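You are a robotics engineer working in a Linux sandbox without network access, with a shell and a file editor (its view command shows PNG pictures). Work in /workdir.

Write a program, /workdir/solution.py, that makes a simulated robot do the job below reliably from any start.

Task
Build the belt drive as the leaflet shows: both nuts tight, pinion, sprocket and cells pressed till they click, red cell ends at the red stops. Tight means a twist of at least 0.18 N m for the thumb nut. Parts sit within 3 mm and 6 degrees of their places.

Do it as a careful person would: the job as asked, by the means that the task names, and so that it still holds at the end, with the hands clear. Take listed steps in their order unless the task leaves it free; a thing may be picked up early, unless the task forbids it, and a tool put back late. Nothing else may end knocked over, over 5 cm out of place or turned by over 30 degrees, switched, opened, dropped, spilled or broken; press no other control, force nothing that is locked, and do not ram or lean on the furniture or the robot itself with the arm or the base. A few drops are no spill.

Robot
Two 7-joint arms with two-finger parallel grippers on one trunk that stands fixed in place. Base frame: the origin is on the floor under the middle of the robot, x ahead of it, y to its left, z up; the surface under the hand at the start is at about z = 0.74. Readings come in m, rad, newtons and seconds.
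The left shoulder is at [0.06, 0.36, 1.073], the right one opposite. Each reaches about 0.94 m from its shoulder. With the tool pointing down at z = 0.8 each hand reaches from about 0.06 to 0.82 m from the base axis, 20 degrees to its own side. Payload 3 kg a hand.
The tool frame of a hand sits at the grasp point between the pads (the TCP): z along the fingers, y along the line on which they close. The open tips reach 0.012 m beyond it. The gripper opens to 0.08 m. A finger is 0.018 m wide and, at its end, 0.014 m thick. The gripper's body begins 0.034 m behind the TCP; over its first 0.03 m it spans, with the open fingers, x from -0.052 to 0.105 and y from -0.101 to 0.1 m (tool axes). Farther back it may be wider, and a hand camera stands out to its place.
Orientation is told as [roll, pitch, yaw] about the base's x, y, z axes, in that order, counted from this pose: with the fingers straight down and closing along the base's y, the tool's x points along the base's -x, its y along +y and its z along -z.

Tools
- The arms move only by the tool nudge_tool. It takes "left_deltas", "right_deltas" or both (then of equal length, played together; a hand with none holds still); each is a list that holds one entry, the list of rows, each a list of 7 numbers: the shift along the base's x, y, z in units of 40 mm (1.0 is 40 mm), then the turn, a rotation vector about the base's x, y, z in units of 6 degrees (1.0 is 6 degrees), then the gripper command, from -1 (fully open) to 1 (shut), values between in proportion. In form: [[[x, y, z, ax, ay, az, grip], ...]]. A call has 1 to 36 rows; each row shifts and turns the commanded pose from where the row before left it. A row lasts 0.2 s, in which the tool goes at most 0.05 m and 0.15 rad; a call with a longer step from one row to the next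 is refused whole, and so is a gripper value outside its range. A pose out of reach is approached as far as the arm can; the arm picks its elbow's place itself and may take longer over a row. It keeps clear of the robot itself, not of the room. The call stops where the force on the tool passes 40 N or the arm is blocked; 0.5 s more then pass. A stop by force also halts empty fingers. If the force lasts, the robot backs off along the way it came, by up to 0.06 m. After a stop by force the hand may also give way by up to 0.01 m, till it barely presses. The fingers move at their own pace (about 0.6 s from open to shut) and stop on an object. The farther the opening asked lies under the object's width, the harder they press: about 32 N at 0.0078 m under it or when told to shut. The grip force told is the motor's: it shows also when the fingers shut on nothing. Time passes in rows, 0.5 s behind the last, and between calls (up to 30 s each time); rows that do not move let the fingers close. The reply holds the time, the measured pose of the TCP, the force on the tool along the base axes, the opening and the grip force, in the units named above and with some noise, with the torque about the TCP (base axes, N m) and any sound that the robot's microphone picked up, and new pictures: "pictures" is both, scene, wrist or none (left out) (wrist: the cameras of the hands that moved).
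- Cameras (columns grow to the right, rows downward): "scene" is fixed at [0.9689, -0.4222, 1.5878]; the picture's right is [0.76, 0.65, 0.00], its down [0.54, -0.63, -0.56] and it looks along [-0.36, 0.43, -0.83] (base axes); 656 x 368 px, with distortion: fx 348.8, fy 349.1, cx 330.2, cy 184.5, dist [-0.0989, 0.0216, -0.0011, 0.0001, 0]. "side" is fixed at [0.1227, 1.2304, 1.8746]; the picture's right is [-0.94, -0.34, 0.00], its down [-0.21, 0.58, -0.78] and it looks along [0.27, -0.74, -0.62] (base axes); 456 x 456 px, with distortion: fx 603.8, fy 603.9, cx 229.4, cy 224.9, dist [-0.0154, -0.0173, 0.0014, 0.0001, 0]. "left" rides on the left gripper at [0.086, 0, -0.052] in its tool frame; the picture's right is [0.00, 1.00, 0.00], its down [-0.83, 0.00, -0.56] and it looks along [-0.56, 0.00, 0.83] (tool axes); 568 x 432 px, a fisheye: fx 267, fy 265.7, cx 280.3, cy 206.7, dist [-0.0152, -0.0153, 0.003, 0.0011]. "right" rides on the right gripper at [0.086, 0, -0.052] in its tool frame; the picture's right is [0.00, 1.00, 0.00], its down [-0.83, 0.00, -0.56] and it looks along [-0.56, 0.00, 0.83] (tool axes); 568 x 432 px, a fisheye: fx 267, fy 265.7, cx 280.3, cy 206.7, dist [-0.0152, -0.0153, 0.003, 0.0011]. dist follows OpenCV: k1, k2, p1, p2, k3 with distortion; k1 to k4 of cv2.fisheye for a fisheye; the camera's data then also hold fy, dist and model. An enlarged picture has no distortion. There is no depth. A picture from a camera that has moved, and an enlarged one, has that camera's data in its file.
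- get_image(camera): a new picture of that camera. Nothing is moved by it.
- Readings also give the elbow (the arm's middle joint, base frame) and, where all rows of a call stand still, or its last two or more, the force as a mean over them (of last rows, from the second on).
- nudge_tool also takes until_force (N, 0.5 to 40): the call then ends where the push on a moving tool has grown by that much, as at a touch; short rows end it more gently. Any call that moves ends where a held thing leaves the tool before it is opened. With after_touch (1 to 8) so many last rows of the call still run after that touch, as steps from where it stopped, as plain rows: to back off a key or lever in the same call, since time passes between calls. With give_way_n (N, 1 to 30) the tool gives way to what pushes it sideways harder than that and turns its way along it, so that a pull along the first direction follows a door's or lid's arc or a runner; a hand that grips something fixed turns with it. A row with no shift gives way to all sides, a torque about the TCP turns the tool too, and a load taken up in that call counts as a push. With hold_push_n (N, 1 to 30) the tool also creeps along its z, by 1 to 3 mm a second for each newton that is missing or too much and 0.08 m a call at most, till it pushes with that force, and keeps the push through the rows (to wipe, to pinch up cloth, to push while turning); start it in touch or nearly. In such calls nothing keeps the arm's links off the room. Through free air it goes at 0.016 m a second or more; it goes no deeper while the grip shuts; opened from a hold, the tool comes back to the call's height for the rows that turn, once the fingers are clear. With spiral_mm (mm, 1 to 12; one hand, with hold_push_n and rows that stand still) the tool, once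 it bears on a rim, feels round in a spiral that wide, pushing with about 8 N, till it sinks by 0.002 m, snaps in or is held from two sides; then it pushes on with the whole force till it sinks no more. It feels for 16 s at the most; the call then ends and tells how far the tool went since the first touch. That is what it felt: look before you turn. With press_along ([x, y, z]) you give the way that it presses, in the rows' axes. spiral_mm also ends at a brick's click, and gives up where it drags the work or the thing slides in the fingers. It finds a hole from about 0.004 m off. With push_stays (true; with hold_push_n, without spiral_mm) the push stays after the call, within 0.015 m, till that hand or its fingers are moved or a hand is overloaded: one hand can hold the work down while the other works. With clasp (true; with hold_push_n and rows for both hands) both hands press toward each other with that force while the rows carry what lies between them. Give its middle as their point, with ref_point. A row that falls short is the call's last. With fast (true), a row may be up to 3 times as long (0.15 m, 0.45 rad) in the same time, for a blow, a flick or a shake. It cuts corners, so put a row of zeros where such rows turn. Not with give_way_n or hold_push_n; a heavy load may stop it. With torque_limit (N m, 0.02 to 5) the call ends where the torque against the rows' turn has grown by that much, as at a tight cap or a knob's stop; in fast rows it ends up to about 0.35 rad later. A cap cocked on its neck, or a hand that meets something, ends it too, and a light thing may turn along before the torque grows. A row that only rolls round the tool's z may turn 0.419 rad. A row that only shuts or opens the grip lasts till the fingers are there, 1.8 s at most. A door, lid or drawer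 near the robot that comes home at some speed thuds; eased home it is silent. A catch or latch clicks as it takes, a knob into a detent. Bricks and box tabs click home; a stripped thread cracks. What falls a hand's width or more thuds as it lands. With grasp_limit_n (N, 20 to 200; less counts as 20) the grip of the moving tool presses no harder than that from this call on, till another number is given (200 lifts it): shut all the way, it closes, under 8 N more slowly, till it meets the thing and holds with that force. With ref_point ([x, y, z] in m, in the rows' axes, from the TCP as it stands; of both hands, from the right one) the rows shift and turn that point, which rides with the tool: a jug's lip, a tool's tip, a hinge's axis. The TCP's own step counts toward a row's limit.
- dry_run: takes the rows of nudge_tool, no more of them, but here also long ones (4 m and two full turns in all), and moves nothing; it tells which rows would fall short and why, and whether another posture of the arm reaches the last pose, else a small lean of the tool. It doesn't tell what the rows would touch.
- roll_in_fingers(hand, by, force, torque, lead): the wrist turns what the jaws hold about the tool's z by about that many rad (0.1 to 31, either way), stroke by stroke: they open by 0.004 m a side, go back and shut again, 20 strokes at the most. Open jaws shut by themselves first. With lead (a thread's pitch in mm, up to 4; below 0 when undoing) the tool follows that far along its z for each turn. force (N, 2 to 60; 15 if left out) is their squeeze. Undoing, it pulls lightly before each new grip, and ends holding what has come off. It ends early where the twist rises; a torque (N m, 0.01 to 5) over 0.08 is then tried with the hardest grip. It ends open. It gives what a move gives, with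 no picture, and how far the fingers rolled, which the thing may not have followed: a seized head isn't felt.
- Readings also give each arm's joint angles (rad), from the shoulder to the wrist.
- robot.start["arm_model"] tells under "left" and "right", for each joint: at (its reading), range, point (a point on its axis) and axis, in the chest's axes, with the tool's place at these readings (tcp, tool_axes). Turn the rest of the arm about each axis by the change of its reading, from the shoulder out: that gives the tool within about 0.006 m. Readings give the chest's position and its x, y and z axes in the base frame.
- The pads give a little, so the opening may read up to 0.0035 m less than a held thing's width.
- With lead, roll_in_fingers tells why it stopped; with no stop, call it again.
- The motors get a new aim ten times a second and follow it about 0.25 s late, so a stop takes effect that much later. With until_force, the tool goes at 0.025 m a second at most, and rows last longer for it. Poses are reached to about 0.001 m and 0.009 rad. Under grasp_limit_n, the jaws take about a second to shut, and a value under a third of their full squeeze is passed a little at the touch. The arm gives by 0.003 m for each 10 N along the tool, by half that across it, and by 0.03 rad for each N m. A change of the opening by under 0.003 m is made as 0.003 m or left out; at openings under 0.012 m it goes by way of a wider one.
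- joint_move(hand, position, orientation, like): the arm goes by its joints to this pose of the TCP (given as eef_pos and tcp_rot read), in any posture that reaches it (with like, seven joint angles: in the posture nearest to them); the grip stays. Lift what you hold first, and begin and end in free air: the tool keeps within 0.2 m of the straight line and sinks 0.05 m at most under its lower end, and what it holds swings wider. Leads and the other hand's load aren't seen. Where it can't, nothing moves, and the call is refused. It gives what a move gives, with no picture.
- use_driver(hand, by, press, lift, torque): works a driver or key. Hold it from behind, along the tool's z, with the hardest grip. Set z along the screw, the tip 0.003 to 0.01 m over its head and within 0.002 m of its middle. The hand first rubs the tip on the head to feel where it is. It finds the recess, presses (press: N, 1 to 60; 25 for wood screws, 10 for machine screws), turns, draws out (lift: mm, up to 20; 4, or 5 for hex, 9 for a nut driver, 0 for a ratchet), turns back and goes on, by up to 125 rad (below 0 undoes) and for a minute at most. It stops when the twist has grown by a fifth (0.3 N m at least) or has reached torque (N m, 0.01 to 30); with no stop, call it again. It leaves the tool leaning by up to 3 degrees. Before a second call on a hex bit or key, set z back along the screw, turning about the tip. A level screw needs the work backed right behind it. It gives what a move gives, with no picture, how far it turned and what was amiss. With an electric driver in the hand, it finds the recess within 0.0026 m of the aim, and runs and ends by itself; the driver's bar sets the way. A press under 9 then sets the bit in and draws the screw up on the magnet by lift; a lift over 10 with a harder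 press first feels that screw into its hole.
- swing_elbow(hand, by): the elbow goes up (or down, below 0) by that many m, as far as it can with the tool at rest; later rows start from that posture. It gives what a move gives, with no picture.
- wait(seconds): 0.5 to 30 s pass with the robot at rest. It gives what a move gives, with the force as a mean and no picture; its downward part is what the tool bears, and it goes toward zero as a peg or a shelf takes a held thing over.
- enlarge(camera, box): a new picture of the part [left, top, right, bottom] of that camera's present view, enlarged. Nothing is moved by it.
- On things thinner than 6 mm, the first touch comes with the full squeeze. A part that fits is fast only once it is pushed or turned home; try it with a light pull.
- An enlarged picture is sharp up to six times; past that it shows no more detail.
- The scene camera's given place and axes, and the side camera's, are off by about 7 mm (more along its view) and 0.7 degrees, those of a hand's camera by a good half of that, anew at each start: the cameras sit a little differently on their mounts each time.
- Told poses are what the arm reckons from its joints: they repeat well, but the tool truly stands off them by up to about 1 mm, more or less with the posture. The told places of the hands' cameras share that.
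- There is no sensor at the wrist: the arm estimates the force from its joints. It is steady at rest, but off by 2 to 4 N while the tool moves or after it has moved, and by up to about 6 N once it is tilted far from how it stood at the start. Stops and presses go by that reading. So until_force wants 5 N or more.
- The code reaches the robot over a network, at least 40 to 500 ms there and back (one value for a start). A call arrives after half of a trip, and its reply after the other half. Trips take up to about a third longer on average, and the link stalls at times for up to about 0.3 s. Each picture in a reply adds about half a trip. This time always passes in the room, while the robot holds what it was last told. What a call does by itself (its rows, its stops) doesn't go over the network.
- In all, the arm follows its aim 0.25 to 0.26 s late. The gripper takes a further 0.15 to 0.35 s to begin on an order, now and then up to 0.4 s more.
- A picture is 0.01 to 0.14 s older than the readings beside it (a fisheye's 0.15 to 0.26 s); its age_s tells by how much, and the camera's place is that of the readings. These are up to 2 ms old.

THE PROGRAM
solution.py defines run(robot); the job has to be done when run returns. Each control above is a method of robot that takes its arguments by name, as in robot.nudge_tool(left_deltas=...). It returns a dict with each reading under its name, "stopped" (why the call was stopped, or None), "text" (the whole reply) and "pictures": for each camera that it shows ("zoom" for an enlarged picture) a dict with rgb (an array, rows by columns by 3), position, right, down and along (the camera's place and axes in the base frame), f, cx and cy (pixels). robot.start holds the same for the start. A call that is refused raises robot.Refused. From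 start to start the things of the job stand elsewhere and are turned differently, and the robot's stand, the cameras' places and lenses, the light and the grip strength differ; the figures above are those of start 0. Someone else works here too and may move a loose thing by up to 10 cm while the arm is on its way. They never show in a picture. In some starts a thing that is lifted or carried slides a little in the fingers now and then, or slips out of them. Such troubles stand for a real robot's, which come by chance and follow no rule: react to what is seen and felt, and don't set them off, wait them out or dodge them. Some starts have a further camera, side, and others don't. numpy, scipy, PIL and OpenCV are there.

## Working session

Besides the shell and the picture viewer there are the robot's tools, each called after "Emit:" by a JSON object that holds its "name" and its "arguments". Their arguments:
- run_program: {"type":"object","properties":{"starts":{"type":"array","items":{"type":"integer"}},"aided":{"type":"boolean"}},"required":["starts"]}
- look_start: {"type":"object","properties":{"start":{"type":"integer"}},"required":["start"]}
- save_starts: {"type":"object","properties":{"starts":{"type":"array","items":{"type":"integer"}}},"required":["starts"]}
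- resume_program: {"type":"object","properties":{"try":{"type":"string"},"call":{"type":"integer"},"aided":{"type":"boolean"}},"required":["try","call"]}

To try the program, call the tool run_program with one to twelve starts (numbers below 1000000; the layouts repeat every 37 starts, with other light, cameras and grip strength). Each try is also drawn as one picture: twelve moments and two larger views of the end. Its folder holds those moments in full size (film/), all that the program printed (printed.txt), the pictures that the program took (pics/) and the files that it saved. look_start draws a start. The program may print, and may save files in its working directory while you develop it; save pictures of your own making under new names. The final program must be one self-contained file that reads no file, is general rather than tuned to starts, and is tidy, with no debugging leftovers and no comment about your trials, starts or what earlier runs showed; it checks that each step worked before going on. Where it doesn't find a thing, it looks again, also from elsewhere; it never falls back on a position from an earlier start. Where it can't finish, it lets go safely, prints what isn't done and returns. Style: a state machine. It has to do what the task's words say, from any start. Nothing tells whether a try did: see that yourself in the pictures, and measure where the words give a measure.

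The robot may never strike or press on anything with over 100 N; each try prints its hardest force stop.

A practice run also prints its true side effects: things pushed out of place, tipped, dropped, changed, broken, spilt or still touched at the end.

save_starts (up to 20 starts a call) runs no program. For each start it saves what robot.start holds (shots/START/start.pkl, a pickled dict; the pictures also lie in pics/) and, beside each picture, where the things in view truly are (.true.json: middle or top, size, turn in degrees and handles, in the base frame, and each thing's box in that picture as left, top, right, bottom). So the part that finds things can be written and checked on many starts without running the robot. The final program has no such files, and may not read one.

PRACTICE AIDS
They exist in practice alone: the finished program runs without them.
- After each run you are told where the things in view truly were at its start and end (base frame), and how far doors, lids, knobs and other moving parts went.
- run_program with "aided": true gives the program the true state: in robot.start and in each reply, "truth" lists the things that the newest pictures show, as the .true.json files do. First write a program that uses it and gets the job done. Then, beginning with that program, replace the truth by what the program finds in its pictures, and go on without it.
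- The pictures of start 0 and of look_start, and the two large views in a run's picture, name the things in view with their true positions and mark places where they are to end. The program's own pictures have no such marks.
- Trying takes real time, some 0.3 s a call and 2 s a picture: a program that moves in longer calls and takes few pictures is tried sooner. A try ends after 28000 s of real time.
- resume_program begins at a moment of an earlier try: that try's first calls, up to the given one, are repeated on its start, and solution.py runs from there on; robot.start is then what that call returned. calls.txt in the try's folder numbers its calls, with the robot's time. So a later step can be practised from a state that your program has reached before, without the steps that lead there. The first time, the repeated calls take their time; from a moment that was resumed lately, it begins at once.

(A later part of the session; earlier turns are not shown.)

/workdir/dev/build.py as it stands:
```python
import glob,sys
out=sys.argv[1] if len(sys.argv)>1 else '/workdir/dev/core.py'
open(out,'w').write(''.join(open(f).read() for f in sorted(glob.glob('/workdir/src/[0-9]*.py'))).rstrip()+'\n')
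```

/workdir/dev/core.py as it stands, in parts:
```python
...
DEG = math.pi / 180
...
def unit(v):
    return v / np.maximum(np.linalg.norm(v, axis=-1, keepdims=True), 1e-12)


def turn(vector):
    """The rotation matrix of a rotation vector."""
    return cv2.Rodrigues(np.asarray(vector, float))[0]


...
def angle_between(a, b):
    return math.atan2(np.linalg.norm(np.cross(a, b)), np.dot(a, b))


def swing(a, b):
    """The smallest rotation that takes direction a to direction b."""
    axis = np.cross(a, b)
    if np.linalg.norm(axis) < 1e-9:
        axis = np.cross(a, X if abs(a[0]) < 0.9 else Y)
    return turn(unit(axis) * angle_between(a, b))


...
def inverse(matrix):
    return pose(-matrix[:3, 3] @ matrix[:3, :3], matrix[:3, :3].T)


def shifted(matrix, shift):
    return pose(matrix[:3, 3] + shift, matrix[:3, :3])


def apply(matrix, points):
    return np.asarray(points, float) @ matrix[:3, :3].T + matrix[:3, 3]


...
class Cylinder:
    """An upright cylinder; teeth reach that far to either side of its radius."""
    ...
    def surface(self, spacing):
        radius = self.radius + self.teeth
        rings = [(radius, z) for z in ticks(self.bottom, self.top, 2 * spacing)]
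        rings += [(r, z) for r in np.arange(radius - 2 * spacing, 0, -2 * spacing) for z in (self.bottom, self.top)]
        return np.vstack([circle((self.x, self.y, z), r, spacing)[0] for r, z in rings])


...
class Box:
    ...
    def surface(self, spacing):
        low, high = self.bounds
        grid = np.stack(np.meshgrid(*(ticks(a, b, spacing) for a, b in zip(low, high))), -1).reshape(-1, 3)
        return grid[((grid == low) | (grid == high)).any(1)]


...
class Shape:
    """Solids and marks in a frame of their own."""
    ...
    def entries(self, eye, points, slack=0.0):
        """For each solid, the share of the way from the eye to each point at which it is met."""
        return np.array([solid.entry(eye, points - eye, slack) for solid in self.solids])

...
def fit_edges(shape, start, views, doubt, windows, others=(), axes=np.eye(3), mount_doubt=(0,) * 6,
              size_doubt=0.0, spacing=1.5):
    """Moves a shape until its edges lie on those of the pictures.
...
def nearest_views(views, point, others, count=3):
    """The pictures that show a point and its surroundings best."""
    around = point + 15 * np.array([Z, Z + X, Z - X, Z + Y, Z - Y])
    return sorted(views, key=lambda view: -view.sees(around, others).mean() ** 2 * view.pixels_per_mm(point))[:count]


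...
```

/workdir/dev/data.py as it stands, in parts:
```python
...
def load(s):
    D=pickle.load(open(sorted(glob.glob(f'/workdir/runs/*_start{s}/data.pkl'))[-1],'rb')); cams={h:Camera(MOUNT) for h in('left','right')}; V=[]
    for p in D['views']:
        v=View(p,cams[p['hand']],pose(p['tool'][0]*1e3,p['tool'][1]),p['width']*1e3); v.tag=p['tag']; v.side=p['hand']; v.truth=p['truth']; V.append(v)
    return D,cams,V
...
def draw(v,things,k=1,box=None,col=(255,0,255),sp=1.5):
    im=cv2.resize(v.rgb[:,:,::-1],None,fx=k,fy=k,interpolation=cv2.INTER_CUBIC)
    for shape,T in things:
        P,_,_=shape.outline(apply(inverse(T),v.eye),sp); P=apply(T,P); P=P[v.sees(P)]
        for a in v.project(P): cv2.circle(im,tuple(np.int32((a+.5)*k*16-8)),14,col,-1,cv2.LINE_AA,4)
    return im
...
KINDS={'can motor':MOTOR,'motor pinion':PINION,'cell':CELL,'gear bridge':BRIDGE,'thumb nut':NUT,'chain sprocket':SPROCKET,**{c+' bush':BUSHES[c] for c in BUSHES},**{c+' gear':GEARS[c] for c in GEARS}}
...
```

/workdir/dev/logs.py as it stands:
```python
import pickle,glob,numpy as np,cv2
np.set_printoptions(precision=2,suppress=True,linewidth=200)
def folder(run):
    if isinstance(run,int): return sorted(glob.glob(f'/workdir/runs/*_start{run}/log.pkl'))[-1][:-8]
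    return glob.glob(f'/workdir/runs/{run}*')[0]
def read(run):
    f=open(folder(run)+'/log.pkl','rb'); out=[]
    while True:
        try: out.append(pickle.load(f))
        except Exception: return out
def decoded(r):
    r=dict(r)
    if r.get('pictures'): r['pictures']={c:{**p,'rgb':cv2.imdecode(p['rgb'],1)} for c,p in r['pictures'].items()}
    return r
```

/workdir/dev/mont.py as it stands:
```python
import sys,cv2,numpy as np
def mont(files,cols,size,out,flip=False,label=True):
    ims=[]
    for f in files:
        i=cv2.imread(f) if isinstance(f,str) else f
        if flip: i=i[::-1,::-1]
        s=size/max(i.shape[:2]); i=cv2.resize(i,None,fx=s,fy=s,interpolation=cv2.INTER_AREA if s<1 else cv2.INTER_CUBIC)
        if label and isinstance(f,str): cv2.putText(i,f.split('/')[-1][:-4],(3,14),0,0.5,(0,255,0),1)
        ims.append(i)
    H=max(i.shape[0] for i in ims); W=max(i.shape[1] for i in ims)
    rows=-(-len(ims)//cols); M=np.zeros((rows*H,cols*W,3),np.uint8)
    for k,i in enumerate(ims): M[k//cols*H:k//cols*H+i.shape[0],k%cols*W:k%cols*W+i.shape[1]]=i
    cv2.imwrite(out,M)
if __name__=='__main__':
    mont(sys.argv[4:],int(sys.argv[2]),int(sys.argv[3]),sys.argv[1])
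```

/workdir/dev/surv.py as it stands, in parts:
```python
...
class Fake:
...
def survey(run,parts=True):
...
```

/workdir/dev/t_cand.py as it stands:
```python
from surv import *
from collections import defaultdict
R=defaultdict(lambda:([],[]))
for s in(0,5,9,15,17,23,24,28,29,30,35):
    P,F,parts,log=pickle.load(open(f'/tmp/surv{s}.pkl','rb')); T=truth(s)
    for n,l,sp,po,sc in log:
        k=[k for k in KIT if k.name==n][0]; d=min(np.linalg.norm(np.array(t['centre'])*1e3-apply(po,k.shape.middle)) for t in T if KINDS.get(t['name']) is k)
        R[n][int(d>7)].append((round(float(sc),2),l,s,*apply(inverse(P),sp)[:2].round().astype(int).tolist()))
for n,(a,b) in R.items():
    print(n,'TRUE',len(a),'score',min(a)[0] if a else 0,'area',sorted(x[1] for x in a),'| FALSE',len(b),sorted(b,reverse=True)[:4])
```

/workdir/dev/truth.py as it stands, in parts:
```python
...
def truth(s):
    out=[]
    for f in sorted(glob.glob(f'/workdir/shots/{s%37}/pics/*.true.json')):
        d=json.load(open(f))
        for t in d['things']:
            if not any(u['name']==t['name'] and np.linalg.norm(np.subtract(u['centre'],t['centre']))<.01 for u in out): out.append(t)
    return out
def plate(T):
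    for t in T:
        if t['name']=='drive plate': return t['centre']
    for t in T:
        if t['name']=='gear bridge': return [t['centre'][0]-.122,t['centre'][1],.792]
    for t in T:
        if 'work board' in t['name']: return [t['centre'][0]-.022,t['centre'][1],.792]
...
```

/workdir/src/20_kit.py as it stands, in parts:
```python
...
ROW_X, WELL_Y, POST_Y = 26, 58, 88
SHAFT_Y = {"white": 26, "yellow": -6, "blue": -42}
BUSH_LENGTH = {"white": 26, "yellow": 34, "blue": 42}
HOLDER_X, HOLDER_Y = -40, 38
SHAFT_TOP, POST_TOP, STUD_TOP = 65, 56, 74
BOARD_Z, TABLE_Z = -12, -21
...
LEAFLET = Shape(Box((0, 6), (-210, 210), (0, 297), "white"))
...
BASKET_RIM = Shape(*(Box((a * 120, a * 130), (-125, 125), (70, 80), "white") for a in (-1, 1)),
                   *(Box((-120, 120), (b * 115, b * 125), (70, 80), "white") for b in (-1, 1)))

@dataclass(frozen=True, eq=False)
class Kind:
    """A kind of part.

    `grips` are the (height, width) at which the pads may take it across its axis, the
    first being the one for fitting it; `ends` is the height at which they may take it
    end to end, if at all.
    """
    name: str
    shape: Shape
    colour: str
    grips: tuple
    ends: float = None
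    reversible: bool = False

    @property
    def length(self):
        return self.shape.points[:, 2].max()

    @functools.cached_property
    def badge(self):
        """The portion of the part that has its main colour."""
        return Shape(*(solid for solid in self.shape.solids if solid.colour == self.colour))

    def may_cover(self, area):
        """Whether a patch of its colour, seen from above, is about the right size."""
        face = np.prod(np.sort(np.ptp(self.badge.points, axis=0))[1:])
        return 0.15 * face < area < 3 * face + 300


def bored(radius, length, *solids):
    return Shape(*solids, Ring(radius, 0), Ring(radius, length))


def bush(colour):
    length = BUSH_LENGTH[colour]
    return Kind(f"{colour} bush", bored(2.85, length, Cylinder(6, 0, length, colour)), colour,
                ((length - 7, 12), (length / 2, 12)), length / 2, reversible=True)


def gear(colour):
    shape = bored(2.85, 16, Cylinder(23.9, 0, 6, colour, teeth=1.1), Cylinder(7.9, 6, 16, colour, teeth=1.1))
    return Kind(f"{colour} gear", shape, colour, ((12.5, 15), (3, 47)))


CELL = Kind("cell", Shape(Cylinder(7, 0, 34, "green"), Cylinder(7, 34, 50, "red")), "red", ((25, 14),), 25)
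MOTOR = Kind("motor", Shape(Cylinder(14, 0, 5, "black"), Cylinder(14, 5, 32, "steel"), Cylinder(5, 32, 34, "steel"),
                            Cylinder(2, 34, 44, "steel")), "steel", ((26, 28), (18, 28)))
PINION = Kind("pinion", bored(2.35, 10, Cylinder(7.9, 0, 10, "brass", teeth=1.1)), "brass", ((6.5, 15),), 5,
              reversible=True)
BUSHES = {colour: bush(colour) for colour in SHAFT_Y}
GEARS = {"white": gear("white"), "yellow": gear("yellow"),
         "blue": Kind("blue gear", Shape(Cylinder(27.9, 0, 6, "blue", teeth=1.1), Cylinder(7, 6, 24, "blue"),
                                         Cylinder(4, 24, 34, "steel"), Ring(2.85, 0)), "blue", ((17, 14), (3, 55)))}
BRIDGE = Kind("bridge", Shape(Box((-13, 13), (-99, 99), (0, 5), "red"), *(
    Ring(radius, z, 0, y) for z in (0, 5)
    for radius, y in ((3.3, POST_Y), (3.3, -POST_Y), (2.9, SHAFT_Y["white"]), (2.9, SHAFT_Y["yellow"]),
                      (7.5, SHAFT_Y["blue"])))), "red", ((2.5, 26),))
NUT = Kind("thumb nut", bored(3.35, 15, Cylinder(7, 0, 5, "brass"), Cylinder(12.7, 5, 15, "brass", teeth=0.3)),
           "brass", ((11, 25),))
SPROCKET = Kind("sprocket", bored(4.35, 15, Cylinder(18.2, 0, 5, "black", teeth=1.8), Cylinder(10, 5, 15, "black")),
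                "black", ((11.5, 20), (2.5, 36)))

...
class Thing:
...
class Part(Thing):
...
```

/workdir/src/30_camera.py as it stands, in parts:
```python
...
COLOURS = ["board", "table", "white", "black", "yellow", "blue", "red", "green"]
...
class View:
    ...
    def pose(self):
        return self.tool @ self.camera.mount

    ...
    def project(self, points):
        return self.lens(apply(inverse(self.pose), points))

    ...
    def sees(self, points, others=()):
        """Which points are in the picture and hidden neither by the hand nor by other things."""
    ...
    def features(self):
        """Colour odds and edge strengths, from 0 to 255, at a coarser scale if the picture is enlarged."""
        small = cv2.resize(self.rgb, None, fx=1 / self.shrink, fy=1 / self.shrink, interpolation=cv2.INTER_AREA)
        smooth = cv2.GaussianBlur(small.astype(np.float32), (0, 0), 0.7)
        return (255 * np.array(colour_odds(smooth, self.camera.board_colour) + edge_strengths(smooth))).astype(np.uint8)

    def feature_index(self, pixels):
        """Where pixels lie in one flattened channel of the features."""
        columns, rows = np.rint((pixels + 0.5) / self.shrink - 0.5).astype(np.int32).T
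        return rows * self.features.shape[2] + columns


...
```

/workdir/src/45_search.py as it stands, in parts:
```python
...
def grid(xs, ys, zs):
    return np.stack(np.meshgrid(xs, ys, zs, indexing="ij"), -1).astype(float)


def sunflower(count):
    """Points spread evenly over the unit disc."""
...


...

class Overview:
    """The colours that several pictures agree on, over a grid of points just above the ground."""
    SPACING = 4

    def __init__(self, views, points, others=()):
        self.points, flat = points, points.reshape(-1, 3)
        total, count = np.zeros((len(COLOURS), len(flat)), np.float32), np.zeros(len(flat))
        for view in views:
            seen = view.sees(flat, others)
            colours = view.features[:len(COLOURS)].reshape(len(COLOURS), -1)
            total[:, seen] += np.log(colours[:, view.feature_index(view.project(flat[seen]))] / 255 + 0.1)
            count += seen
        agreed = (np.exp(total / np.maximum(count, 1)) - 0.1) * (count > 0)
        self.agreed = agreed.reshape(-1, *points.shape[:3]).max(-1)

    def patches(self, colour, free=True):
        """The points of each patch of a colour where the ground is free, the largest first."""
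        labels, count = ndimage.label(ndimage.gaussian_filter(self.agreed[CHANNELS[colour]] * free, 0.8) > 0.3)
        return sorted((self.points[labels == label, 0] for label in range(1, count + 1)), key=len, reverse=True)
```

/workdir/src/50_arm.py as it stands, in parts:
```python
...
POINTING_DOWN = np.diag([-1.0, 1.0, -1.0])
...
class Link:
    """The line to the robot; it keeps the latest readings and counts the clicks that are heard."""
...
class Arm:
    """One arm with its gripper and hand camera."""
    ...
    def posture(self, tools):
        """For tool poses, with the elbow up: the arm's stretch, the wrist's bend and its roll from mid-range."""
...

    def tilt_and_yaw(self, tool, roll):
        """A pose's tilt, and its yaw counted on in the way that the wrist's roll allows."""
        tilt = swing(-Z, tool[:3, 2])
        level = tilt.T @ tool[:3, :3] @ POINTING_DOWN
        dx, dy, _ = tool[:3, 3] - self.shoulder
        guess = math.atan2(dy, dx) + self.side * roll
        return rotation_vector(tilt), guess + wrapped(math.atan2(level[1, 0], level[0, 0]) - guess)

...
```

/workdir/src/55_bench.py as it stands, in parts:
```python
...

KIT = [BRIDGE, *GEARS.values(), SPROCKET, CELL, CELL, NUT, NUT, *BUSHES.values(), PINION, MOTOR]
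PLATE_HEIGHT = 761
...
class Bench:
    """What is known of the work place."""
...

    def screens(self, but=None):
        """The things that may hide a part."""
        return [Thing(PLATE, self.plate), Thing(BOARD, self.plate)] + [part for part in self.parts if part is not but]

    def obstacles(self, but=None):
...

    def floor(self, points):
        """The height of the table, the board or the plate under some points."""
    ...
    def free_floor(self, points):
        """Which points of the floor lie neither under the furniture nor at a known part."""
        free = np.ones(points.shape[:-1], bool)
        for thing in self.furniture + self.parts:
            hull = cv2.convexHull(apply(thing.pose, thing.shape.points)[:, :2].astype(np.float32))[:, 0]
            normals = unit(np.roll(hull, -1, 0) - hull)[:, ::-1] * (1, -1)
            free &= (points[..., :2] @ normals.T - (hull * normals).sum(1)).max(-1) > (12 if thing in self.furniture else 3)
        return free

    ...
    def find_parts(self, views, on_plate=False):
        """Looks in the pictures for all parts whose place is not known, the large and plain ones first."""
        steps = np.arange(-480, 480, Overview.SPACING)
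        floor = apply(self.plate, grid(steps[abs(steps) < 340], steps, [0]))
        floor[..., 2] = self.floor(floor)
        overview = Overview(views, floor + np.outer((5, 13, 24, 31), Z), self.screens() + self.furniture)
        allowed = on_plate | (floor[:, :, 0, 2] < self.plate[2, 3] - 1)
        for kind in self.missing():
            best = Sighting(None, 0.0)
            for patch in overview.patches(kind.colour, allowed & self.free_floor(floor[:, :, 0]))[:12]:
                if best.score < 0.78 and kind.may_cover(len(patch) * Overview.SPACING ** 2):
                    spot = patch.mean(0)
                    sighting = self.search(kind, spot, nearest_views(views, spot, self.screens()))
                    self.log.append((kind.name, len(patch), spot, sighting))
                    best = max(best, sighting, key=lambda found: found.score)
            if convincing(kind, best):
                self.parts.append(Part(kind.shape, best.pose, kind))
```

```bash
cd /workdir; python3 - <<'E'
s=open('src/45_search.py').read()
a=s.index('class Overview'); b=s.index('    def patches')
s=s[:a]+'''class Overview:
    """The colours that several pictures agree on, at some heights over a grid of floor points.

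    A picture counts only where nothing known stands in front of the point or behind it.
    """
    SPACING = 4

    def __init__(self, views, floor, heights=(0,), known=()):
        self.floor, flat = floor[:, :, 0], floor.reshape(-1, 3)
        self.agreed = np.zeros((len(COLOURS), *self.floor.shape[:2]))
        for height in heights:
            total, count = np.zeros((len(COLOURS), len(flat)), np.float32), np.zeros(len(flat))
            for view in views:
                rays = flat + height * Z - view.eye
                beyond = view.eye + rays * (1 - height / rays[:, 2:])
                seen = view.sees(beyond, known)
                colours = view.features[:len(COLOURS)].reshape(len(COLOURS), -1)
                total[:, seen] += np.log(colours[:, view.feature_index(view.project(beyond[seen]))] / 255 + 0.1)
                count += seen
            agreed = (np.exp(total / np.maximum(count, 1)) - 0.1) * (count >= (2 if height else 1))
            self.agreed = np.maximum(self.agreed, agreed.reshape(self.agreed.shape))

'''+s[b:].replace("self.points[labels == label, 0]","self.floor[labels == label]")
open('src/45_search.py','w').write(s)
s=open('src/55_bench.py').read()
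s=s.replace("CELL, CELL, NUT, NUT, *BUSHES.values(), PINION, MOTOR]","MOTOR, CELL, CELL, NUT, NUT, *BUSHES.values(), PINION]")
s=s.replace("(12 if thing in self.furniture else 3)","(0 if thing in self.furniture else 4)")
s=s.replace("Overview(views, floor + np.outer((5, 13, 24, 31), Z), self.screens() + self.furniture)","Overview(views, floor, (5, 13, 24, 31), self.screens() + self.furniture)")
s=s.replace("self.free_floor(floor[:, :, 0])","self.free_floor(overview.floor)").replace("floor[:, :, 0, 2] <","overview.floor[..., 2] <")
open('src/55_bench.py','w').write(s)
E
cd dev; python3 build.py
(python3 surv.py 0 5 9 15 17 23 > /tmp/o1 2>&1 & python3 surv.py 24 28 29 30 35 > /tmp/o2 2>&1; wait); cat /tmp/o1 /tmp/o2; python3 t_cand.py | sed 's/area [^|]*//' | cut -c1-200; python3 mont.py /tmp/a.png 1 1136 /tmp/surv0.png /tmp/surv9.png
```

```text
0 [ 2.23  3.14 22.22]    ['cell d119.8 tilt 95/45']
5 [ 2.41  3.4  36.69]    []
9 [ 2.35  3.38 25.96]    []
15 [ 1.99  2.81 30.49]    []
17 [ 3.19  5.22 39.09]    []
23 [ 2.79  4.85 32.33]    []
24 [ 2.35  3.25 30.6 ]    ['cell d3.8 tilt 87/69']
28 [ 2.68  4.6  25.64]    ['pinion d2.6 tilt 9/0', 'sprocket d3.6 tilt 1/0']
29 [ 2.3   3.32 22.34]    []
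30 [ 2.08  2.9  24.89]    []
35 [ 2.52  4.73 38.49]    []
bridge TRUE 11 score 0.82 | FALSE 0 []
white gear TRUE 11 score 0.8 | FALSE 12 [(0.44, 249, 15, 272, 173), (0.26, 280, 9, 280, -449), (0.24, 259, 29, 279, -450), (0.24, 234, 24, 283, -453)]
yellow gear TRUE 11 score 0.78 | FALSE 2 [(0.37, 49, 9, 180, 192), (0.37, 48, 9, 95, 133)]
blue gear TRUE 11 score 0.83 | FALSE 0 []
sprocket TRUE 11 score 0.64 | FALSE 0 []
motor TRUE 11 score 0.53 | FALSE 35 [(0.46, 21, 30, 122, -222), (0.38, 40, 30, 210, 158), (0.38, 15, 23, -60, 64), (0.35, 71, 23, 278, 227)]
cell TRUE 30 score 0.42 | FALSE 7 [(0.48, 42, 15, 140, 12), (0.48, 42, 15, 140, 12), (0.44, 33, 23, 142, -63), (0.37, 23, 24, 140, 44)]
thumb nut TRUE 24 score 0.73 | FALSE 5 [(0.55, 15, 35, 127, 223), (0.53, 22, 35, -63, 225), (0.53, 20, 5, -63, 225), (0.49, 14, 5, 82, 131)]
white bush TRUE 11 score 0.66 | FALSE 49 [(0.54, 6, 28, 220, 102), (0.51, 10, 29, 190, -287), (0.49, 6, 9, 207, 77), (0.47, 14, 30, -60, -70)]
yellow bush TRUE 11 score 0.81 | FALSE 11 [(0.55, 21, 29, -65, 224), (0.53, 22, 15, -63, 225), (0.53, 22, 9, -63, 225), (0.52, 21, 17, -63, 224)]
blue bush TRUE 11 score 0.68 | FALSE 1 [(0.33, 27, 15, 113, -230)]
pinion TRUE 11 score 0.86 | FALSE 1 [(0.43, 28, 5, -7, -113)]
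```

View /tmp/a.png

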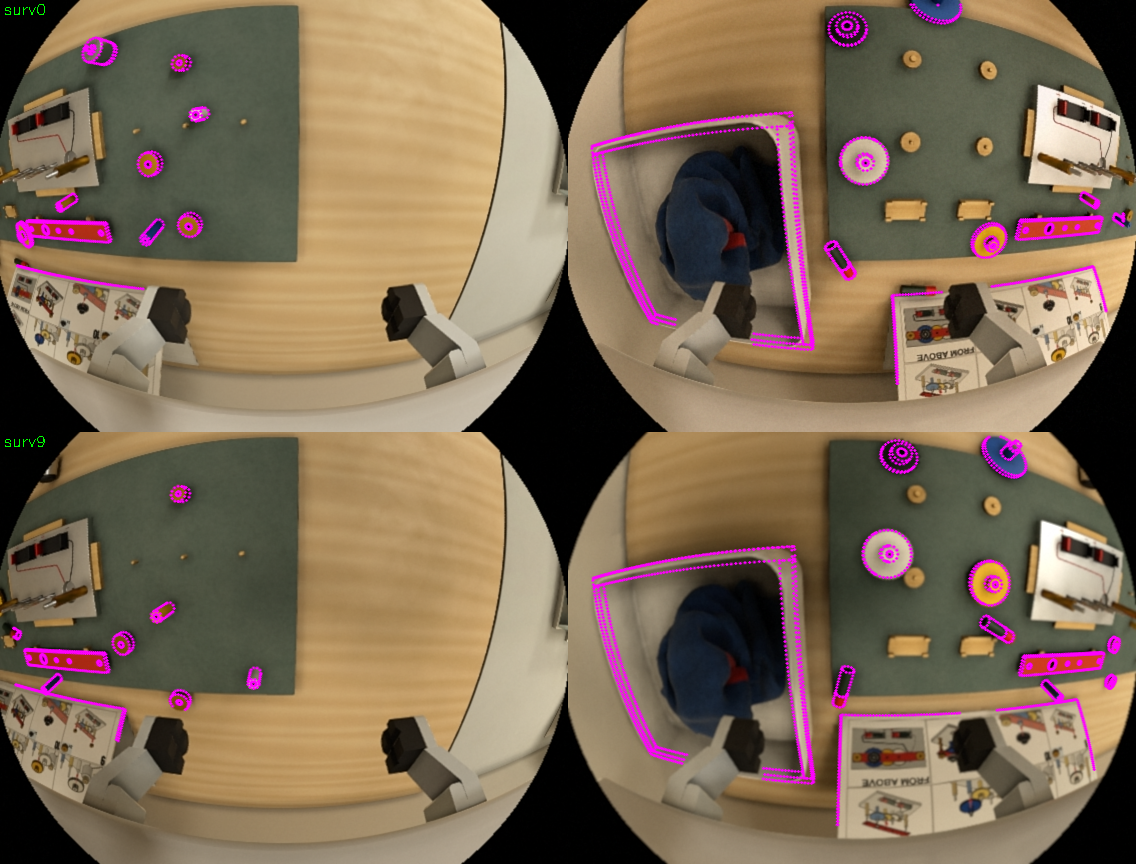

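```bash
cd /workdir/dev; python3 - <<'E'
from surv import *
ims=[]
for s in(0,5,9,24,28,30):
    b,A,V,N=survey(s,False); L=b.furniture[0]
    f=fit_edges(LEAFLET,L.pose,N,(5,5,5,.02,.1,.05),(4,3,2,1.5,1),spacing=4,size_doubt=.02)
    print(s,L.pose[:3,3],f.pose[:3,3],'lean',angle_between(f.pose[:3,2],Z)/DEG,round(f.support,2))
    if s in(0,24,30):
        c={0:(877,-180,747),24:(864,-388,747),30:(849,106,746)}[s]; c=np.array(c,float)
        for v in nearest_views(N,c,b.screens(),4):
            p=v.project(c)*4; r=180; im=draw(v,[(LEAFLET,L.pose)],4,sp=4); ims.append(cv2.warpAffine(im,np.array([[1,0,r-p[0]],[0,1,r-p[1]]]),(2*r,2*r)))
mont(ims,4,300,'/tmp/a.png')
P,F,parts,log=pickle.load(open('/tmp/surv0.pkl','rb')); print([(l,sp,round(sc,2)) for n,l,sp,po,sc in log if n=='cell'])
E
```

```text
0 [881.91  -5.01 744.29] [881.99  -5.31 743.6 ] lean 29.964439813432286 0.85
5 [870.28  42.34 743.59] [869.94  42.49 744.53] lean 29.859082345285298 0.86
9 [ 862.34 -177.35  743.52] [ 861.12 -176.53  745.17] lean 29.703231594366365 0.74
24 [877.21 -55.34 744.37] [878.19 -55.71 744.86] lean 29.868692796881252 0.83
28 [880.39  42.52 745.06] [878.35  43.26 746.75] lean 29.64698473234051 0.83
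30 [874.99 -48.27 743.73] [873.71 -47.69 745.08] lean 29.530864494525765 0.95
[(37, array([ 833.04, -275.65,  741.99]), np.float64(0.74)), (4, array([ 821.06, -266.12,  749.29]), np.float64(0.74))]
```

View /tmp/a.png

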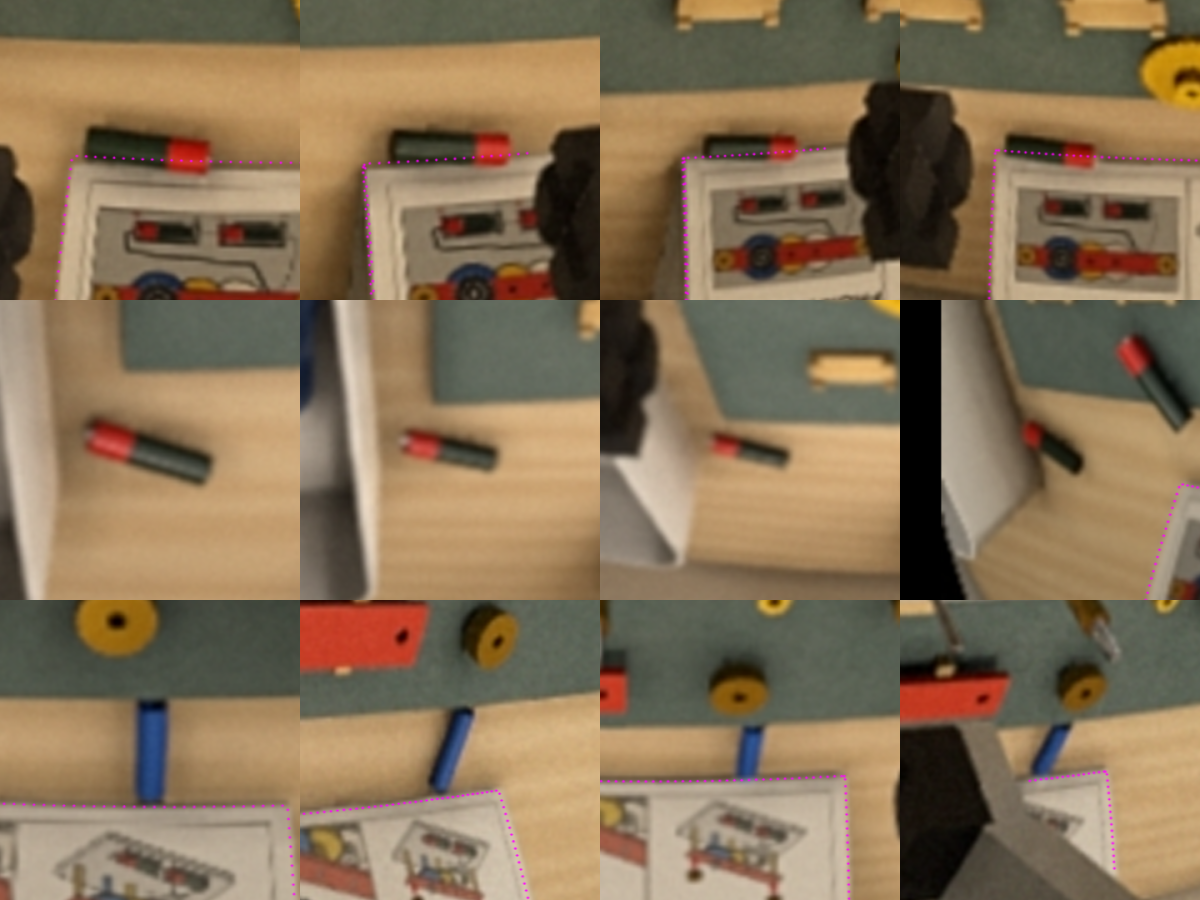

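```bash
cd /workdir; python3 - <<'E'
s=open('src/45_search.py').read()
s=s.replace("beyond = view.eye + rays * (1 - height / rays[:, 2:])","beyond = view.eye + rays * (1 - (height - heights[0]) / rays[:, 2:])")
s=s.replace("A picture counts only where nothing known stands in front of the point or behind it.","A picture counts only where it shows no known thing, down to the lowest of the heights.")
open('src/45_search.py','w').write(s)
s=open('src/20_kit.py').read()
s=s.replace('''    `grips` are the (height, width) at which the pads may take it across its axis, the
    first being the one for fitting it; `ends` is the height at which they may take it
    end to end, if at all.
    """
    name: str
    shape: Shape
    colour: str
    grips: tuple
    ends: float = None
    reversible: bool = False
''','''    The pads take it across its axis, where it is `width` wide, at one of `heights`, the first
    for choice.  `disc` is the height of a wider portion below that.
    """
    name: str
    shape: Shape
    colour: str
    width: float
    heights: tuple
    disc: float = 0
    reversible: bool = False
''')
s=s.replace("((length - 7, 12), (length / 2, 12)), length / 2, reversible=True)","12, (length - 8, length / 2), reversible=True)")
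s=s.replace("shape, colour, ((12.5, 15), (3, 47)))","shape, colour, 15, (12.5,), disc=6)")
s=s.replace('"red", ((25, 14),), 25)','"red", 14, (25, 15, 35))').replace('"steel", ((26, 28), (18, 28)))','"steel", 28, (26, 18))')
s=s.replace('''"brass", ((6.5, 15),), 5,
              reversible=True)''','''"brass", 15, (6.5,),
              reversible=True)''')
s=s.replace('"blue", ((17, 14), (3, 55)))}','"blue", 14, (17,), disc=6)}').replace('"red", ((2.5, 26),))','"red", 26, (0.5,))')
s=s.replace('"brass", ((11, 25),))','"brass", 25, (11,))').replace('"black", ((11.5, 20), (2.5, 36)))','"black", 20, (11.5,), disc=5)')
s=s[:s.index('@functools.cache\ndef hand_shape')]+'''@dataclass(frozen=True, eq=False)
class Step:
    """A step of the leaflet.

    `seat` is the part's place in the plate's frame.  Counted from there upward, it meets what
    guides it at `guide`, comes to rest at `rest` before it is pressed or screwed home, and may
    be let go at up to `drop`.  The fingers may lean from its axis by up to `lean` degrees.
    """
    title: str
    kind: Kind
    seat: np.ndarray
    guide: float
    rest: float = 0
    drop: float = 0
    lean: float = 0
    carrier: Kind = None


def in_row(y, z):
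    return pose((ROW_X, y, z))


STEPS = [
    *(Step(f"press the {which} cell in", CELL, pose((HOLDER_X, y + 25, 10), turn(X * 90 * DEG)), 12, rest=5, lean=180)
      for which, y in (("first", -HOLDER_Y), ("second", HOLDER_Y))),
    Step("set the motor in its well", MOTOR, in_row(WELL_Y, -9), 9, drop=2, lean=20),
    Step("press the pinion on", PINION, in_row(WELL_Y, 25), 10, rest=1, lean=20, carrier=MOTOR),
    *(Step(f"put the {colour} bush on", BUSHES[colour], in_row(y, 0), SHAFT_TOP, drop=44, lean=60)
      for colour, y in SHAFT_Y.items()),
    *(Step(f"put the {colour} gear on", GEARS[colour], in_row(y, BUSH_LENGTH[colour]), SHAFT_TOP - BUSH_LENGTH[colour],
           drop=6, lean=30) for colour, y in SHAFT_Y.items()),
    Step("put the bridge on", BRIDGE, in_row(0, POST_TOP), STUD_TOP - POST_TOP + 2, drop=2, lean=30),
    *(Step(f"tighten the {which} nut", NUT, in_row(y, POST_TOP + 5), STUD_TOP - POST_TOP - 5, rest=5.5)
      for which, y in (("first", POST_Y), ("second", -POST_Y))),
    Step("press the sprocket on", SPROCKET, in_row(SHAFT_Y["blue"], 66), 10, rest=1, lean=20, carrier=GEARS["blue"]),
]


def fingers(opening):
    half = opening / 2
    return [Box((-breadth, breadth), (side * half, side * (half + thickness)), z, "grey") for side in (-1, 1)
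            for breadth, thickness, z in ((9, 14, (-8, 12)), (10, 20, (-18, -8)), (10.5, 27, (-34, -18)))]


# The gripper in its tool frame: body, motor box, camera, its bracket, and the wrist.
HAND_BODY = [Box((-21, 21), (-101, 101), (-100, -34), "grey"), Box((-52, -20), (-16, 16), (-85, -46), "grey"),
             Box((66, 106), (-14, 14), (-75, -34), "grey"), Box((20, 80), (-14, 14), (-100, -58), "grey"),
             Cylinder(55, -250, -95, "grey")]


@functools.lru_cache(maxsize=16)
def hand_shape(opening):
    """What the hand camera sees of its own gripper, at an opening in whole millimetres."""
    return Shape(*fingers(opening), HAND_BODY[0])


'''
open('src/20_kit.py','w').write(s)
s=open('src/50_arm.py').read()
s=s.replace('''    def tilt_and_yaw(''','''    def strain(self, tools):
        """How awkward tool poses are for the arm; infinite where it cannot take them."""
        stretch, bend, roll = self.posture(tools)
        tilt = np.arccos(np.clip(-tools[..., 2, 2], -1, 1))
        excesses = ((stretch - 670) / 40, (abs(roll) - 90 * DEG) / (70 * DEG), (25 * DEG - bend) / (15 * DEG))
        possible = (stretch < self.LONGEST_STRETCH) & (abs(roll) < self.roll_reach - 10 * DEG) & (tilt < 63 * DEG)
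        return np.where(possible, (tilt / (30 * DEG)) ** 2 + sum(np.maximum(e, 0) ** 2 for e in excesses), np.inf)

    def within_reach(self, tool):
        """The pose, drawn toward the shoulder as far as need be."""
        while self.posture(tool)[0] > self.LONGEST_STRETCH:
            tool = shifted(tool, 5 * unit((self.shoulder - tool[:3, 3]) * (1, 1, 0)))
        return tool

    def tilt_and_yaw(''')
open('src/50_arm.py','w').write(s)
E
cat > src/60_plan.py <<'E'
# ------------------------------------------------------------------------------ planning

MARGINS = (1, 4, 12)
SPARE_OPENING, PAD_CENTRE, BACK_OFF = 8, 7, 20
BODY_POINTS = np.vstack([solid.surface(6) for solid in HAND_BODY])


@functools.lru_cache(maxsize=16)
def finger_points(opening):
    points = np.vstack([solid.surface(2.5) for solid in fingers(opening)])
    return points[(points[:, 2] > -9) | (abs(points[:, 1]) > opening / 2 + 13)]


@functools.lru_cache(maxsize=48)
def stamp(shape, place):
    """The corner of a thing's footprint and its heights there, widened by each of the margins."""
    place = np.frombuffer(place).reshape(4, 4)
    points, teeth = apply(place, shape.points), max(solid.teeth for solid in shape.solids)
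    low, high = points.min(0).astype(int) - MARGINS[-1] - 3, points.max(0).astype(int) + MARGINS[-1] + 3
    cells, sky = grid(np.arange(low[0], high[0]), np.arange(low[1], high[1]), [low[2]]), 1e5
    eye = (low + high) / 2 * (1, 1, 0) + (sky + low[2]) * Z
    shares = shape.entries(apply(inverse(place), eye), apply(inverse(place), cells.reshape(-1, 3)), -0.3 - teeth).min(0)
    heights = (low[2] + sky * (1 - np.minimum(shares, 1.005)) - 0.3 - teeth).reshape(cells.shape[:2]).astype(np.float32)
    return low[:2], np.array([cv2.dilate(heights, cv2.getStructuringElement(cv2.MORPH_ELLIPSE, (2 * margin + 1,) * 2))
                              for margin in MARGINS])


class Relief:
    """The height of everything on the table, for keeping the hand clear of it."""
    CORNER, SIZE = np.array([150, -750]), np.array([1000, 1500])

    def __init__(self, things, table):
        self.heights = np.full((len(MARGINS), *self.SIZE), table, np.float32)
        for thing in things:
            corner, heights = stamp(thing.shape, thing.pose.tobytes())
            (i, j), (a, b) = np.maximum(corner - self.CORNER, 0), np.maximum(self.CORNER - corner, 0)
            area = self.heights[:, i:i + heights.shape[1] - a, j:j + heights.shape[2] - b]
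            np.maximum(area, heights[:, a:a + area.shape[1], b:b + area.shape[2]], out=area)

    def gaps(self, frames, points, margin):
        """For each frame, how far points that are fixed in it could sink before they touch something."""
        placed = frames[:, :3, :3].astype(np.float32) @ points.T.astype(np.float32) + frames[:, :3, 3:].astype(np.float32)
        i, j = (np.clip(placed[:, k] - self.CORNER[k] + 0.5, 0, self.SIZE[k] - 1).astype(np.int32) for k in (0, 1))
        return (placed[:, 2] - self.heights[margin][i, j]).min(1)

    def clearance(self, tools, opening, roomy=False):
        """How far the hand could sink from each pose, with a small or a wide margin to the sides."""
        return np.minimum(self.gaps(tools, finger_points(round(opening)), int(roomy)) - 0.6,
                          self.gaps(tools, BODY_POINTS, 1 + roomy) - 3 - 3 * roomy)


@dataclass(frozen=True, eq=False)
class Grasp:
    """The tool's pose in the part's frame, the width between the pads, and the lean in degrees."""
    tool: np.ndarray
    width: float
    lean: float
    cost: float


def grasps(kind, place):
    """The ways to take a part.  Leaning fingers are drawn back so that their corners clear what lies under them."""
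    def tool(contact, attitude):
        return pose(contact, attitude @ POINTING_DOWN) @ pose(-PAD_CENTRE * Z)

    def dip(lean, room):
        return max(0.0, (12 - PAD_CENTRE) * abs(math.cos(lean * DEG)) + 9 * abs(math.sin(lean * DEG)) - room + 1.5)

    if kind is BRIDGE:
        for y, yaw, lean in itertools.product((0, 25, -25, 45, -45, 65), (90, -90), range(-30, 31, 10)):
            attitude = turn(Z * yaw * DEG) @ turn(Y * lean * DEG)
            yield Grasp(tool((0, y, kind.heights[0] + dip(lean, 7)), attitude), kind.width, lean, (y / 70) ** 2)
        return
    upright, most = place[2, 2], 30 if kind.disc else 170
    for (rank, height), lean in itertools.product(enumerate(kind.heights), range(-most, most + 1, 10)):
        if abs(upright) > 0.75:
            room = height - kind.disc if upright > 0 or kind.reversible else kind.length - height
            contact = (height + dip(lean, room) * (1 if kind.reversible else np.sign(upright))) * Z
        else:
            contact = height * Z + np.sign(lean) * dip(lean - 90, kind.width / 2) * X
        yield Grasp(tool(contact, turn(Y * lean * DEG)), kind.width, lean, 0.5 * rank)
    if abs(upright) < 0.5 and not kind.disc and kind is not MOTOR:
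        contact = kind.length / 2 * Z + dip(30, kind.width / 2) * X
        for lean in (90, -90):
            yield Grasp(tool(contact, turn(Y * 90 * DEG) @ turn(Z * lean * DEG)), kind.length, math.inf, 3.0)


SPINS = np.array([pose(rotation=turn(Z * angle * DEG)) for angle in np.arange(0, 360, 7.5)])


def same_places(kind, place, flips=False):
    """All frames in which a part looks as it does at this place, the first with its y level."""
    if kind is BRIDGE:
        return place[None]
    up = place[2, :3]
    frames = place @ pose(rotation=turn(Z * math.atan2(up[1], up[0]) * (abs(up[2]) < 0.9999))) @ SPINS
    if flips and kind.reversible:
        return np.concatenate([frames, frames @ pose(kind.length * Z, turn(X * math.pi))])
    return frames


def backed_off(tools, distance=BACK_OFF):
    return tools @ pose(-distance * Z)


@dataclass
class Choice:
    """A pose of the tool, how far above it the hand has to stop, and what it costs."""
    tool: np.ndarray = None
    lift: float = 0.0
    cost: float = math.inf


def choose(arm, relief, tools, width, costs=0.0, drop=0.0):
    """The best of some tool poses at which the fingers can close or open on a part, and back off."""
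    costs = costs + arm.strain(tools)
    order = [index for index in np.argsort(costs) if np.isfinite(costs[index])]
    best = Choice()
    for batch in itertools.batched(order, 12):
        some, cost, opening = tools[list(batch)], costs[list(batch)], width + SPARE_OPENING
        if cost[0] >= best.cost:
            break
        lift = np.maximum(-relief.clearance(some, opening), 0)
        if (lift > drop).all():
            continue
        lift = np.max([lift, -relief.clearance(some, width), -relief.clearance(backed_off(some), opening)], axis=0)
        cramped = np.maximum(-relief.clearance(some, opening, roomy=True) - 1, lift)
        cost = np.where(lift > drop, np.inf, cost + 1.5 * (cramped > drop) + cramped.clip(0, drop) / 30)
        index = cost.argmin()
        if cost[index] < best.cost:
            best = Choice(some[index], float(min(cramped[index], drop)), float(cost[index]))
    return best


def choose_seat(arm, relief, step, plate, grasp):
    """How the hand can bring a part that it holds like this to its seat."""
    if abs(grasp.lean) > step.lean + 2:
        return Choice()
    seats = same_places(step.kind, shifted(plate @ step.seat, step.rest * Z))
    return choose(arm, relief, seats @ grasp.tool, grasp.width, drop=step.drop)


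def free_spots(arm, bench, relief):
    """A few clear, flat spots near the arm for setting a part down."""
    spots = apply(bench.plate, grid(np.arange(-240, 80, 20), arm.side * np.arange(0, 330, 20), [0]).reshape(-1, 3))
    spots[:, 2] = bench.floor(spots)
    spots = spots[np.argsort(np.linalg.norm(spots - apply(bench.plate, (-110, 170 * arm.side, 0)), axis=1))]
    disc, chosen = np.c_[28 * sunflower(60), np.zeros(60)], []
    for spot in spots:
        clear = relief.gaps(pose(spot)[None], disc, 2)[0] > -1 and np.ptp(bench.floor(spot + 1.4 * disc)) < 1
        if clear and all(np.linalg.norm(spot - other) > 70 for other in chosen):
            chosen.append(spot)
    return chosen[:3]


def choose_stage(arm, relief, kind, spots, grasp):
    """How the hand can set a part down to take it anew: upright if it will right itself, else lying."""
    tipping = math.atan2(kind.shape.solids[0].radius, kind.length / 2) if kind is not BRIDGE else 0
    tilts = [(share * tipping, 4 * abs(share)) for share in (0, 0.3, -0.3, 0.55, -0.55)]
    if kind is CELL or abs(grasp.lean) > 100:
        tilts = [(90 * DEG, 3), (-90 * DEG, 3)]
    places, costs = [], []
    for spot, (tilt, cost) in itertools.product(spots, tilts):
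        offsets = (kind.shape.points - kind.shape.middle) @ turn(Y * tilt).T
        place = pose(-offsets[:, 2].min() * Z, turn(Y * tilt)) @ pose(-kind.shape.middle)
        places.append(pose(spot) @ SPINS[::3] @ place)
        costs += [cost] * len(SPINS[::3])
    if not places:
        return Choice()
    return choose(arm, relief, np.concatenate(places) @ grasp.tool, grasp.width, np.array(costs), drop=1.0)


@dataclass
class Plan:
    arm: Arm = None
    grasp: Grasp = None
    pick: np.ndarray = None
    cost: float = math.inf


def plan_pick(arms, bench, step, part, spoiled=()):
    """The best way to pick a part up: for its seat if that can be done, else for setting it down anew.

    A hand that is already near a pose gets that one for choice; spoiled poses are left out.
    """
    relief, best = Relief(bench.obstacles(but=part), bench.table), Plan()
    frames = same_places(part.kind, part.pose, flips=True)
    for arm in arms:
        spots, here = free_spots(arm, bench, relief), arm.pose
        far_side = 1.5 * (arm.side * apply(inverse(bench.plate), part.middle)[1] < -20)
        for grasp in sorted(grasps(part.kind, part.pose), key=lambda grasp: grasp.cost + abs(grasp.lean) / 100):
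            tools = frames @ grasp.tool
            costs = grasp.cost + far_side + 1.0 * ~near(tools, here, 90, 10 * DEG)
            for tool in spoiled:
                costs = costs + 8.0 * near(tools, tool, 8, 20 * DEG)
            if (costs + arm.strain(tools)).min() >= best.cost:
                continue
            pick = choose(arm, relief, tools, grasp.width, costs)
            if pick.cost >= best.cost:
                continue
            cost = pick.cost + choose_seat(arm, relief, step, bench.plate, grasp).cost
            if pick.cost + STAGING_COST < min(cost, best.cost):
                cost = min(cost, pick.cost + STAGING_COST + choose_stage(arm, relief, part.kind, spots, grasp).cost)
            if cost < best.cost:
                best = Plan(arm, grasp, pick.tool, cost)
    return best


STAGING_COST = 12


def near(tools, tool, distance, angle):
    return ((np.linalg.norm(tools[..., :3, 3] - tool[:3, 3], axis=-1) < distance)
            & ((tools[..., :3, :3] * tool[:3, :3]).sum((-1, -2)) > 1 + 2 * math.cos(angle)))


E
python3 - <<'E'
s=open('/workdir/src/55_bench.py').read()
s=s.replace('''    def screens(self''','''    @property
    def table(self):
        return self.plate[2, 3] + TABLE_Z

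    def screens(self''',1)
open('/workdir/src/55_bench.py','w').write(s)
E
cd dev; python3 build.py; cat > t_plan.py <<'E'
from surv import *
def bench_of(s):
    P,F,parts,log=pickle.load(open(f'/tmp/surv{s}.pkl','rb')); b=Bench(P); K={k.name:k for k in KIT}
    b.furniture=[Thing(LEAFLET if l else BASKET_RIM,p) for l,p in F]; b.parts=[Part(K[n].shape,p,K[n]) for n,p in parts]
    T=truth(s)
    for p in b.parts:
        t=min((t for t in T if KINDS.get(t['name']) is p.kind),key=lambda t:np.linalg.norm(np.array(t['centre'])*1e3-p.middle)); R=p.pose[:3,:3]; ax=R[:,2]
        if t['tilt']<2 and p.kind is not CELL: R=swing(ax,Z)@R
        elif abs(ax[2])<.15 and t['tilt']!=78: R=swing(ax,unit(ax*(1,1,0)))@R
        p.pose=pose(np.array(t['centre'])*1e3+(0,0,P[2,3]-761)-R@p.shape.middle,R)
    return b
def desc(a,T): 
    st,be,ro=a.posture(T); z=T[:3,2]; return 'tilt %2.0f st %3.0f ro %4.0f'%(math.degrees(math.acos(min(1,-z[2]))),st,ro/DEG)
if __name__=='__main__':
  for s in map(int,sys.argv[1:]):
    b=bench_of(s); L=read(s); link=Link(Fake(L)); arms=[Arm(link,n) for n in('left','right')]; t0=time.time()
    for step in STEPS:
        ps=[p for p in b.parts if p.kind is step.kind and not p.fitted]
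        if not ps: print(s,step.title,'MISSING'); continue
        p=ps[0]
        for it in range(3):
            pl=plan_pick(arms,b,step,p)
            if pl.arm is None: print(s,step.title,'NO PLAN',apply(inverse(b.plate),p.middle),p.pose[:3,2]); break
            rel=Relief(b.obstacles(p),b.table); c=choose_seat(pl.arm,rel,step,b.plate,pl.grasp); direct=c.tool is not None
            if not direct: c=choose_stage(pl.arm,rel,p.kind,free_spots(pl.arm,b,rel),pl.grasp)
            if pl.cost>4 or len(sys.argv)==2: print(s,p.kind.name.ljust(12),pl.arm.name[0],'cost %4.1f lean %4.0f'%(pl.cost,pl.grasp.lean),'| pick',desc(pl.arm,pl.pick),'|','seat ' if direct else 'STAGE',desc(pl.arm,c.tool),'lift %.0f'%c.lift)
            if direct: break
            q=c.tool@inverse(pl.grasp.tool); ax=q[:3,2]; R=swing(ax,Z)@q[:3,:3] if ax[2]>.5 else q[:3,:3]; m=apply(q,p.shape.middle); p.pose=pose(m-R@p.shape.middle,R); p.pose[2,3]+=b.floor(m)-apply(p.pose,p.shape.points)[:,2].min()
        p.pose=b.plate@step.seat; p.fitted=True
    print(s,'time %.0f'%(time.time()-t0))
E
python3 surv.py 0; python3 t_plan.py 0
```

```text
0 [ 2.18  3.23 25.26]    ['cell d119.8 tilt 95/45']
0 press the first cell in NO PLAN [ 160.88 -326.87   -5.  ] [0.9  0.44 0.  ]
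0 press the second cell in NO PLAN [ 160.88 -326.87   -5.  ] [0.9  0.44 0.  ]
0 motor        l cost  2.6 lean    0 | pick tilt  0 st 454 ro   66 | seat  tilt  0 st 593 ro    0 lift 2
0 pinion       l cost  1.2 lean   10 | pick tilt 10 st 500 ro   52 | seat  tilt 10 st 611 ro   -5 lift 0
0 white bush   l cost  1.3 lean    0 | pick tilt  0 st 514 ro   -8 | seat  tilt  0 st 606 ro  -57 lift 10
0 yellow bush  l cost  1.1 lean    0 | pick tilt  0 st 649 ro   60 | seat  tilt  0 st 619 ro  -55 lift 2
0 blue bush    l cost  1.0 lean    0 | pick tilt  0 st 643 ro   56 | seat  tilt  0 st 635 ro  -52 lift 0
0 white gear   r cost  1.6 lean  -10 | pick tilt 10 st 562 ro  133 | seat  tilt 10 st 639 ro   32 lift 0
0 yellow gear  r cost  1.2 lean  -10 | pick tilt 10 st 671 ro   47 | seat  tilt 10 st 620 ro   38 lift 0
0 blue gear    r cost  1.4 lean   10 | pick tilt  7 st 416 ro   53 | seat  tilt 10 st 667 ro   71 lift 0
0 put the bridge on NO PLAN [122.01  -0.74   0.  ] [0. 0. 1.]
0 thumb nut    l cost  1.0 lean    0 | pick tilt  0 st 636 ro  -89 | seat  tilt  0 st 577 ro   65 lift 0
0 thumb nut    l cost  1.0 lean    0 | pick tilt  0 st 571 ro  -85 | seat  tilt  0 st 656 ro   78 lift 0
0 sprocket     r cost  1.2 lean    0 | pick tilt  0 st 435 ro  -58 | seat  tilt  0 st 634 ro   75 lift 0
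0 time 1
```

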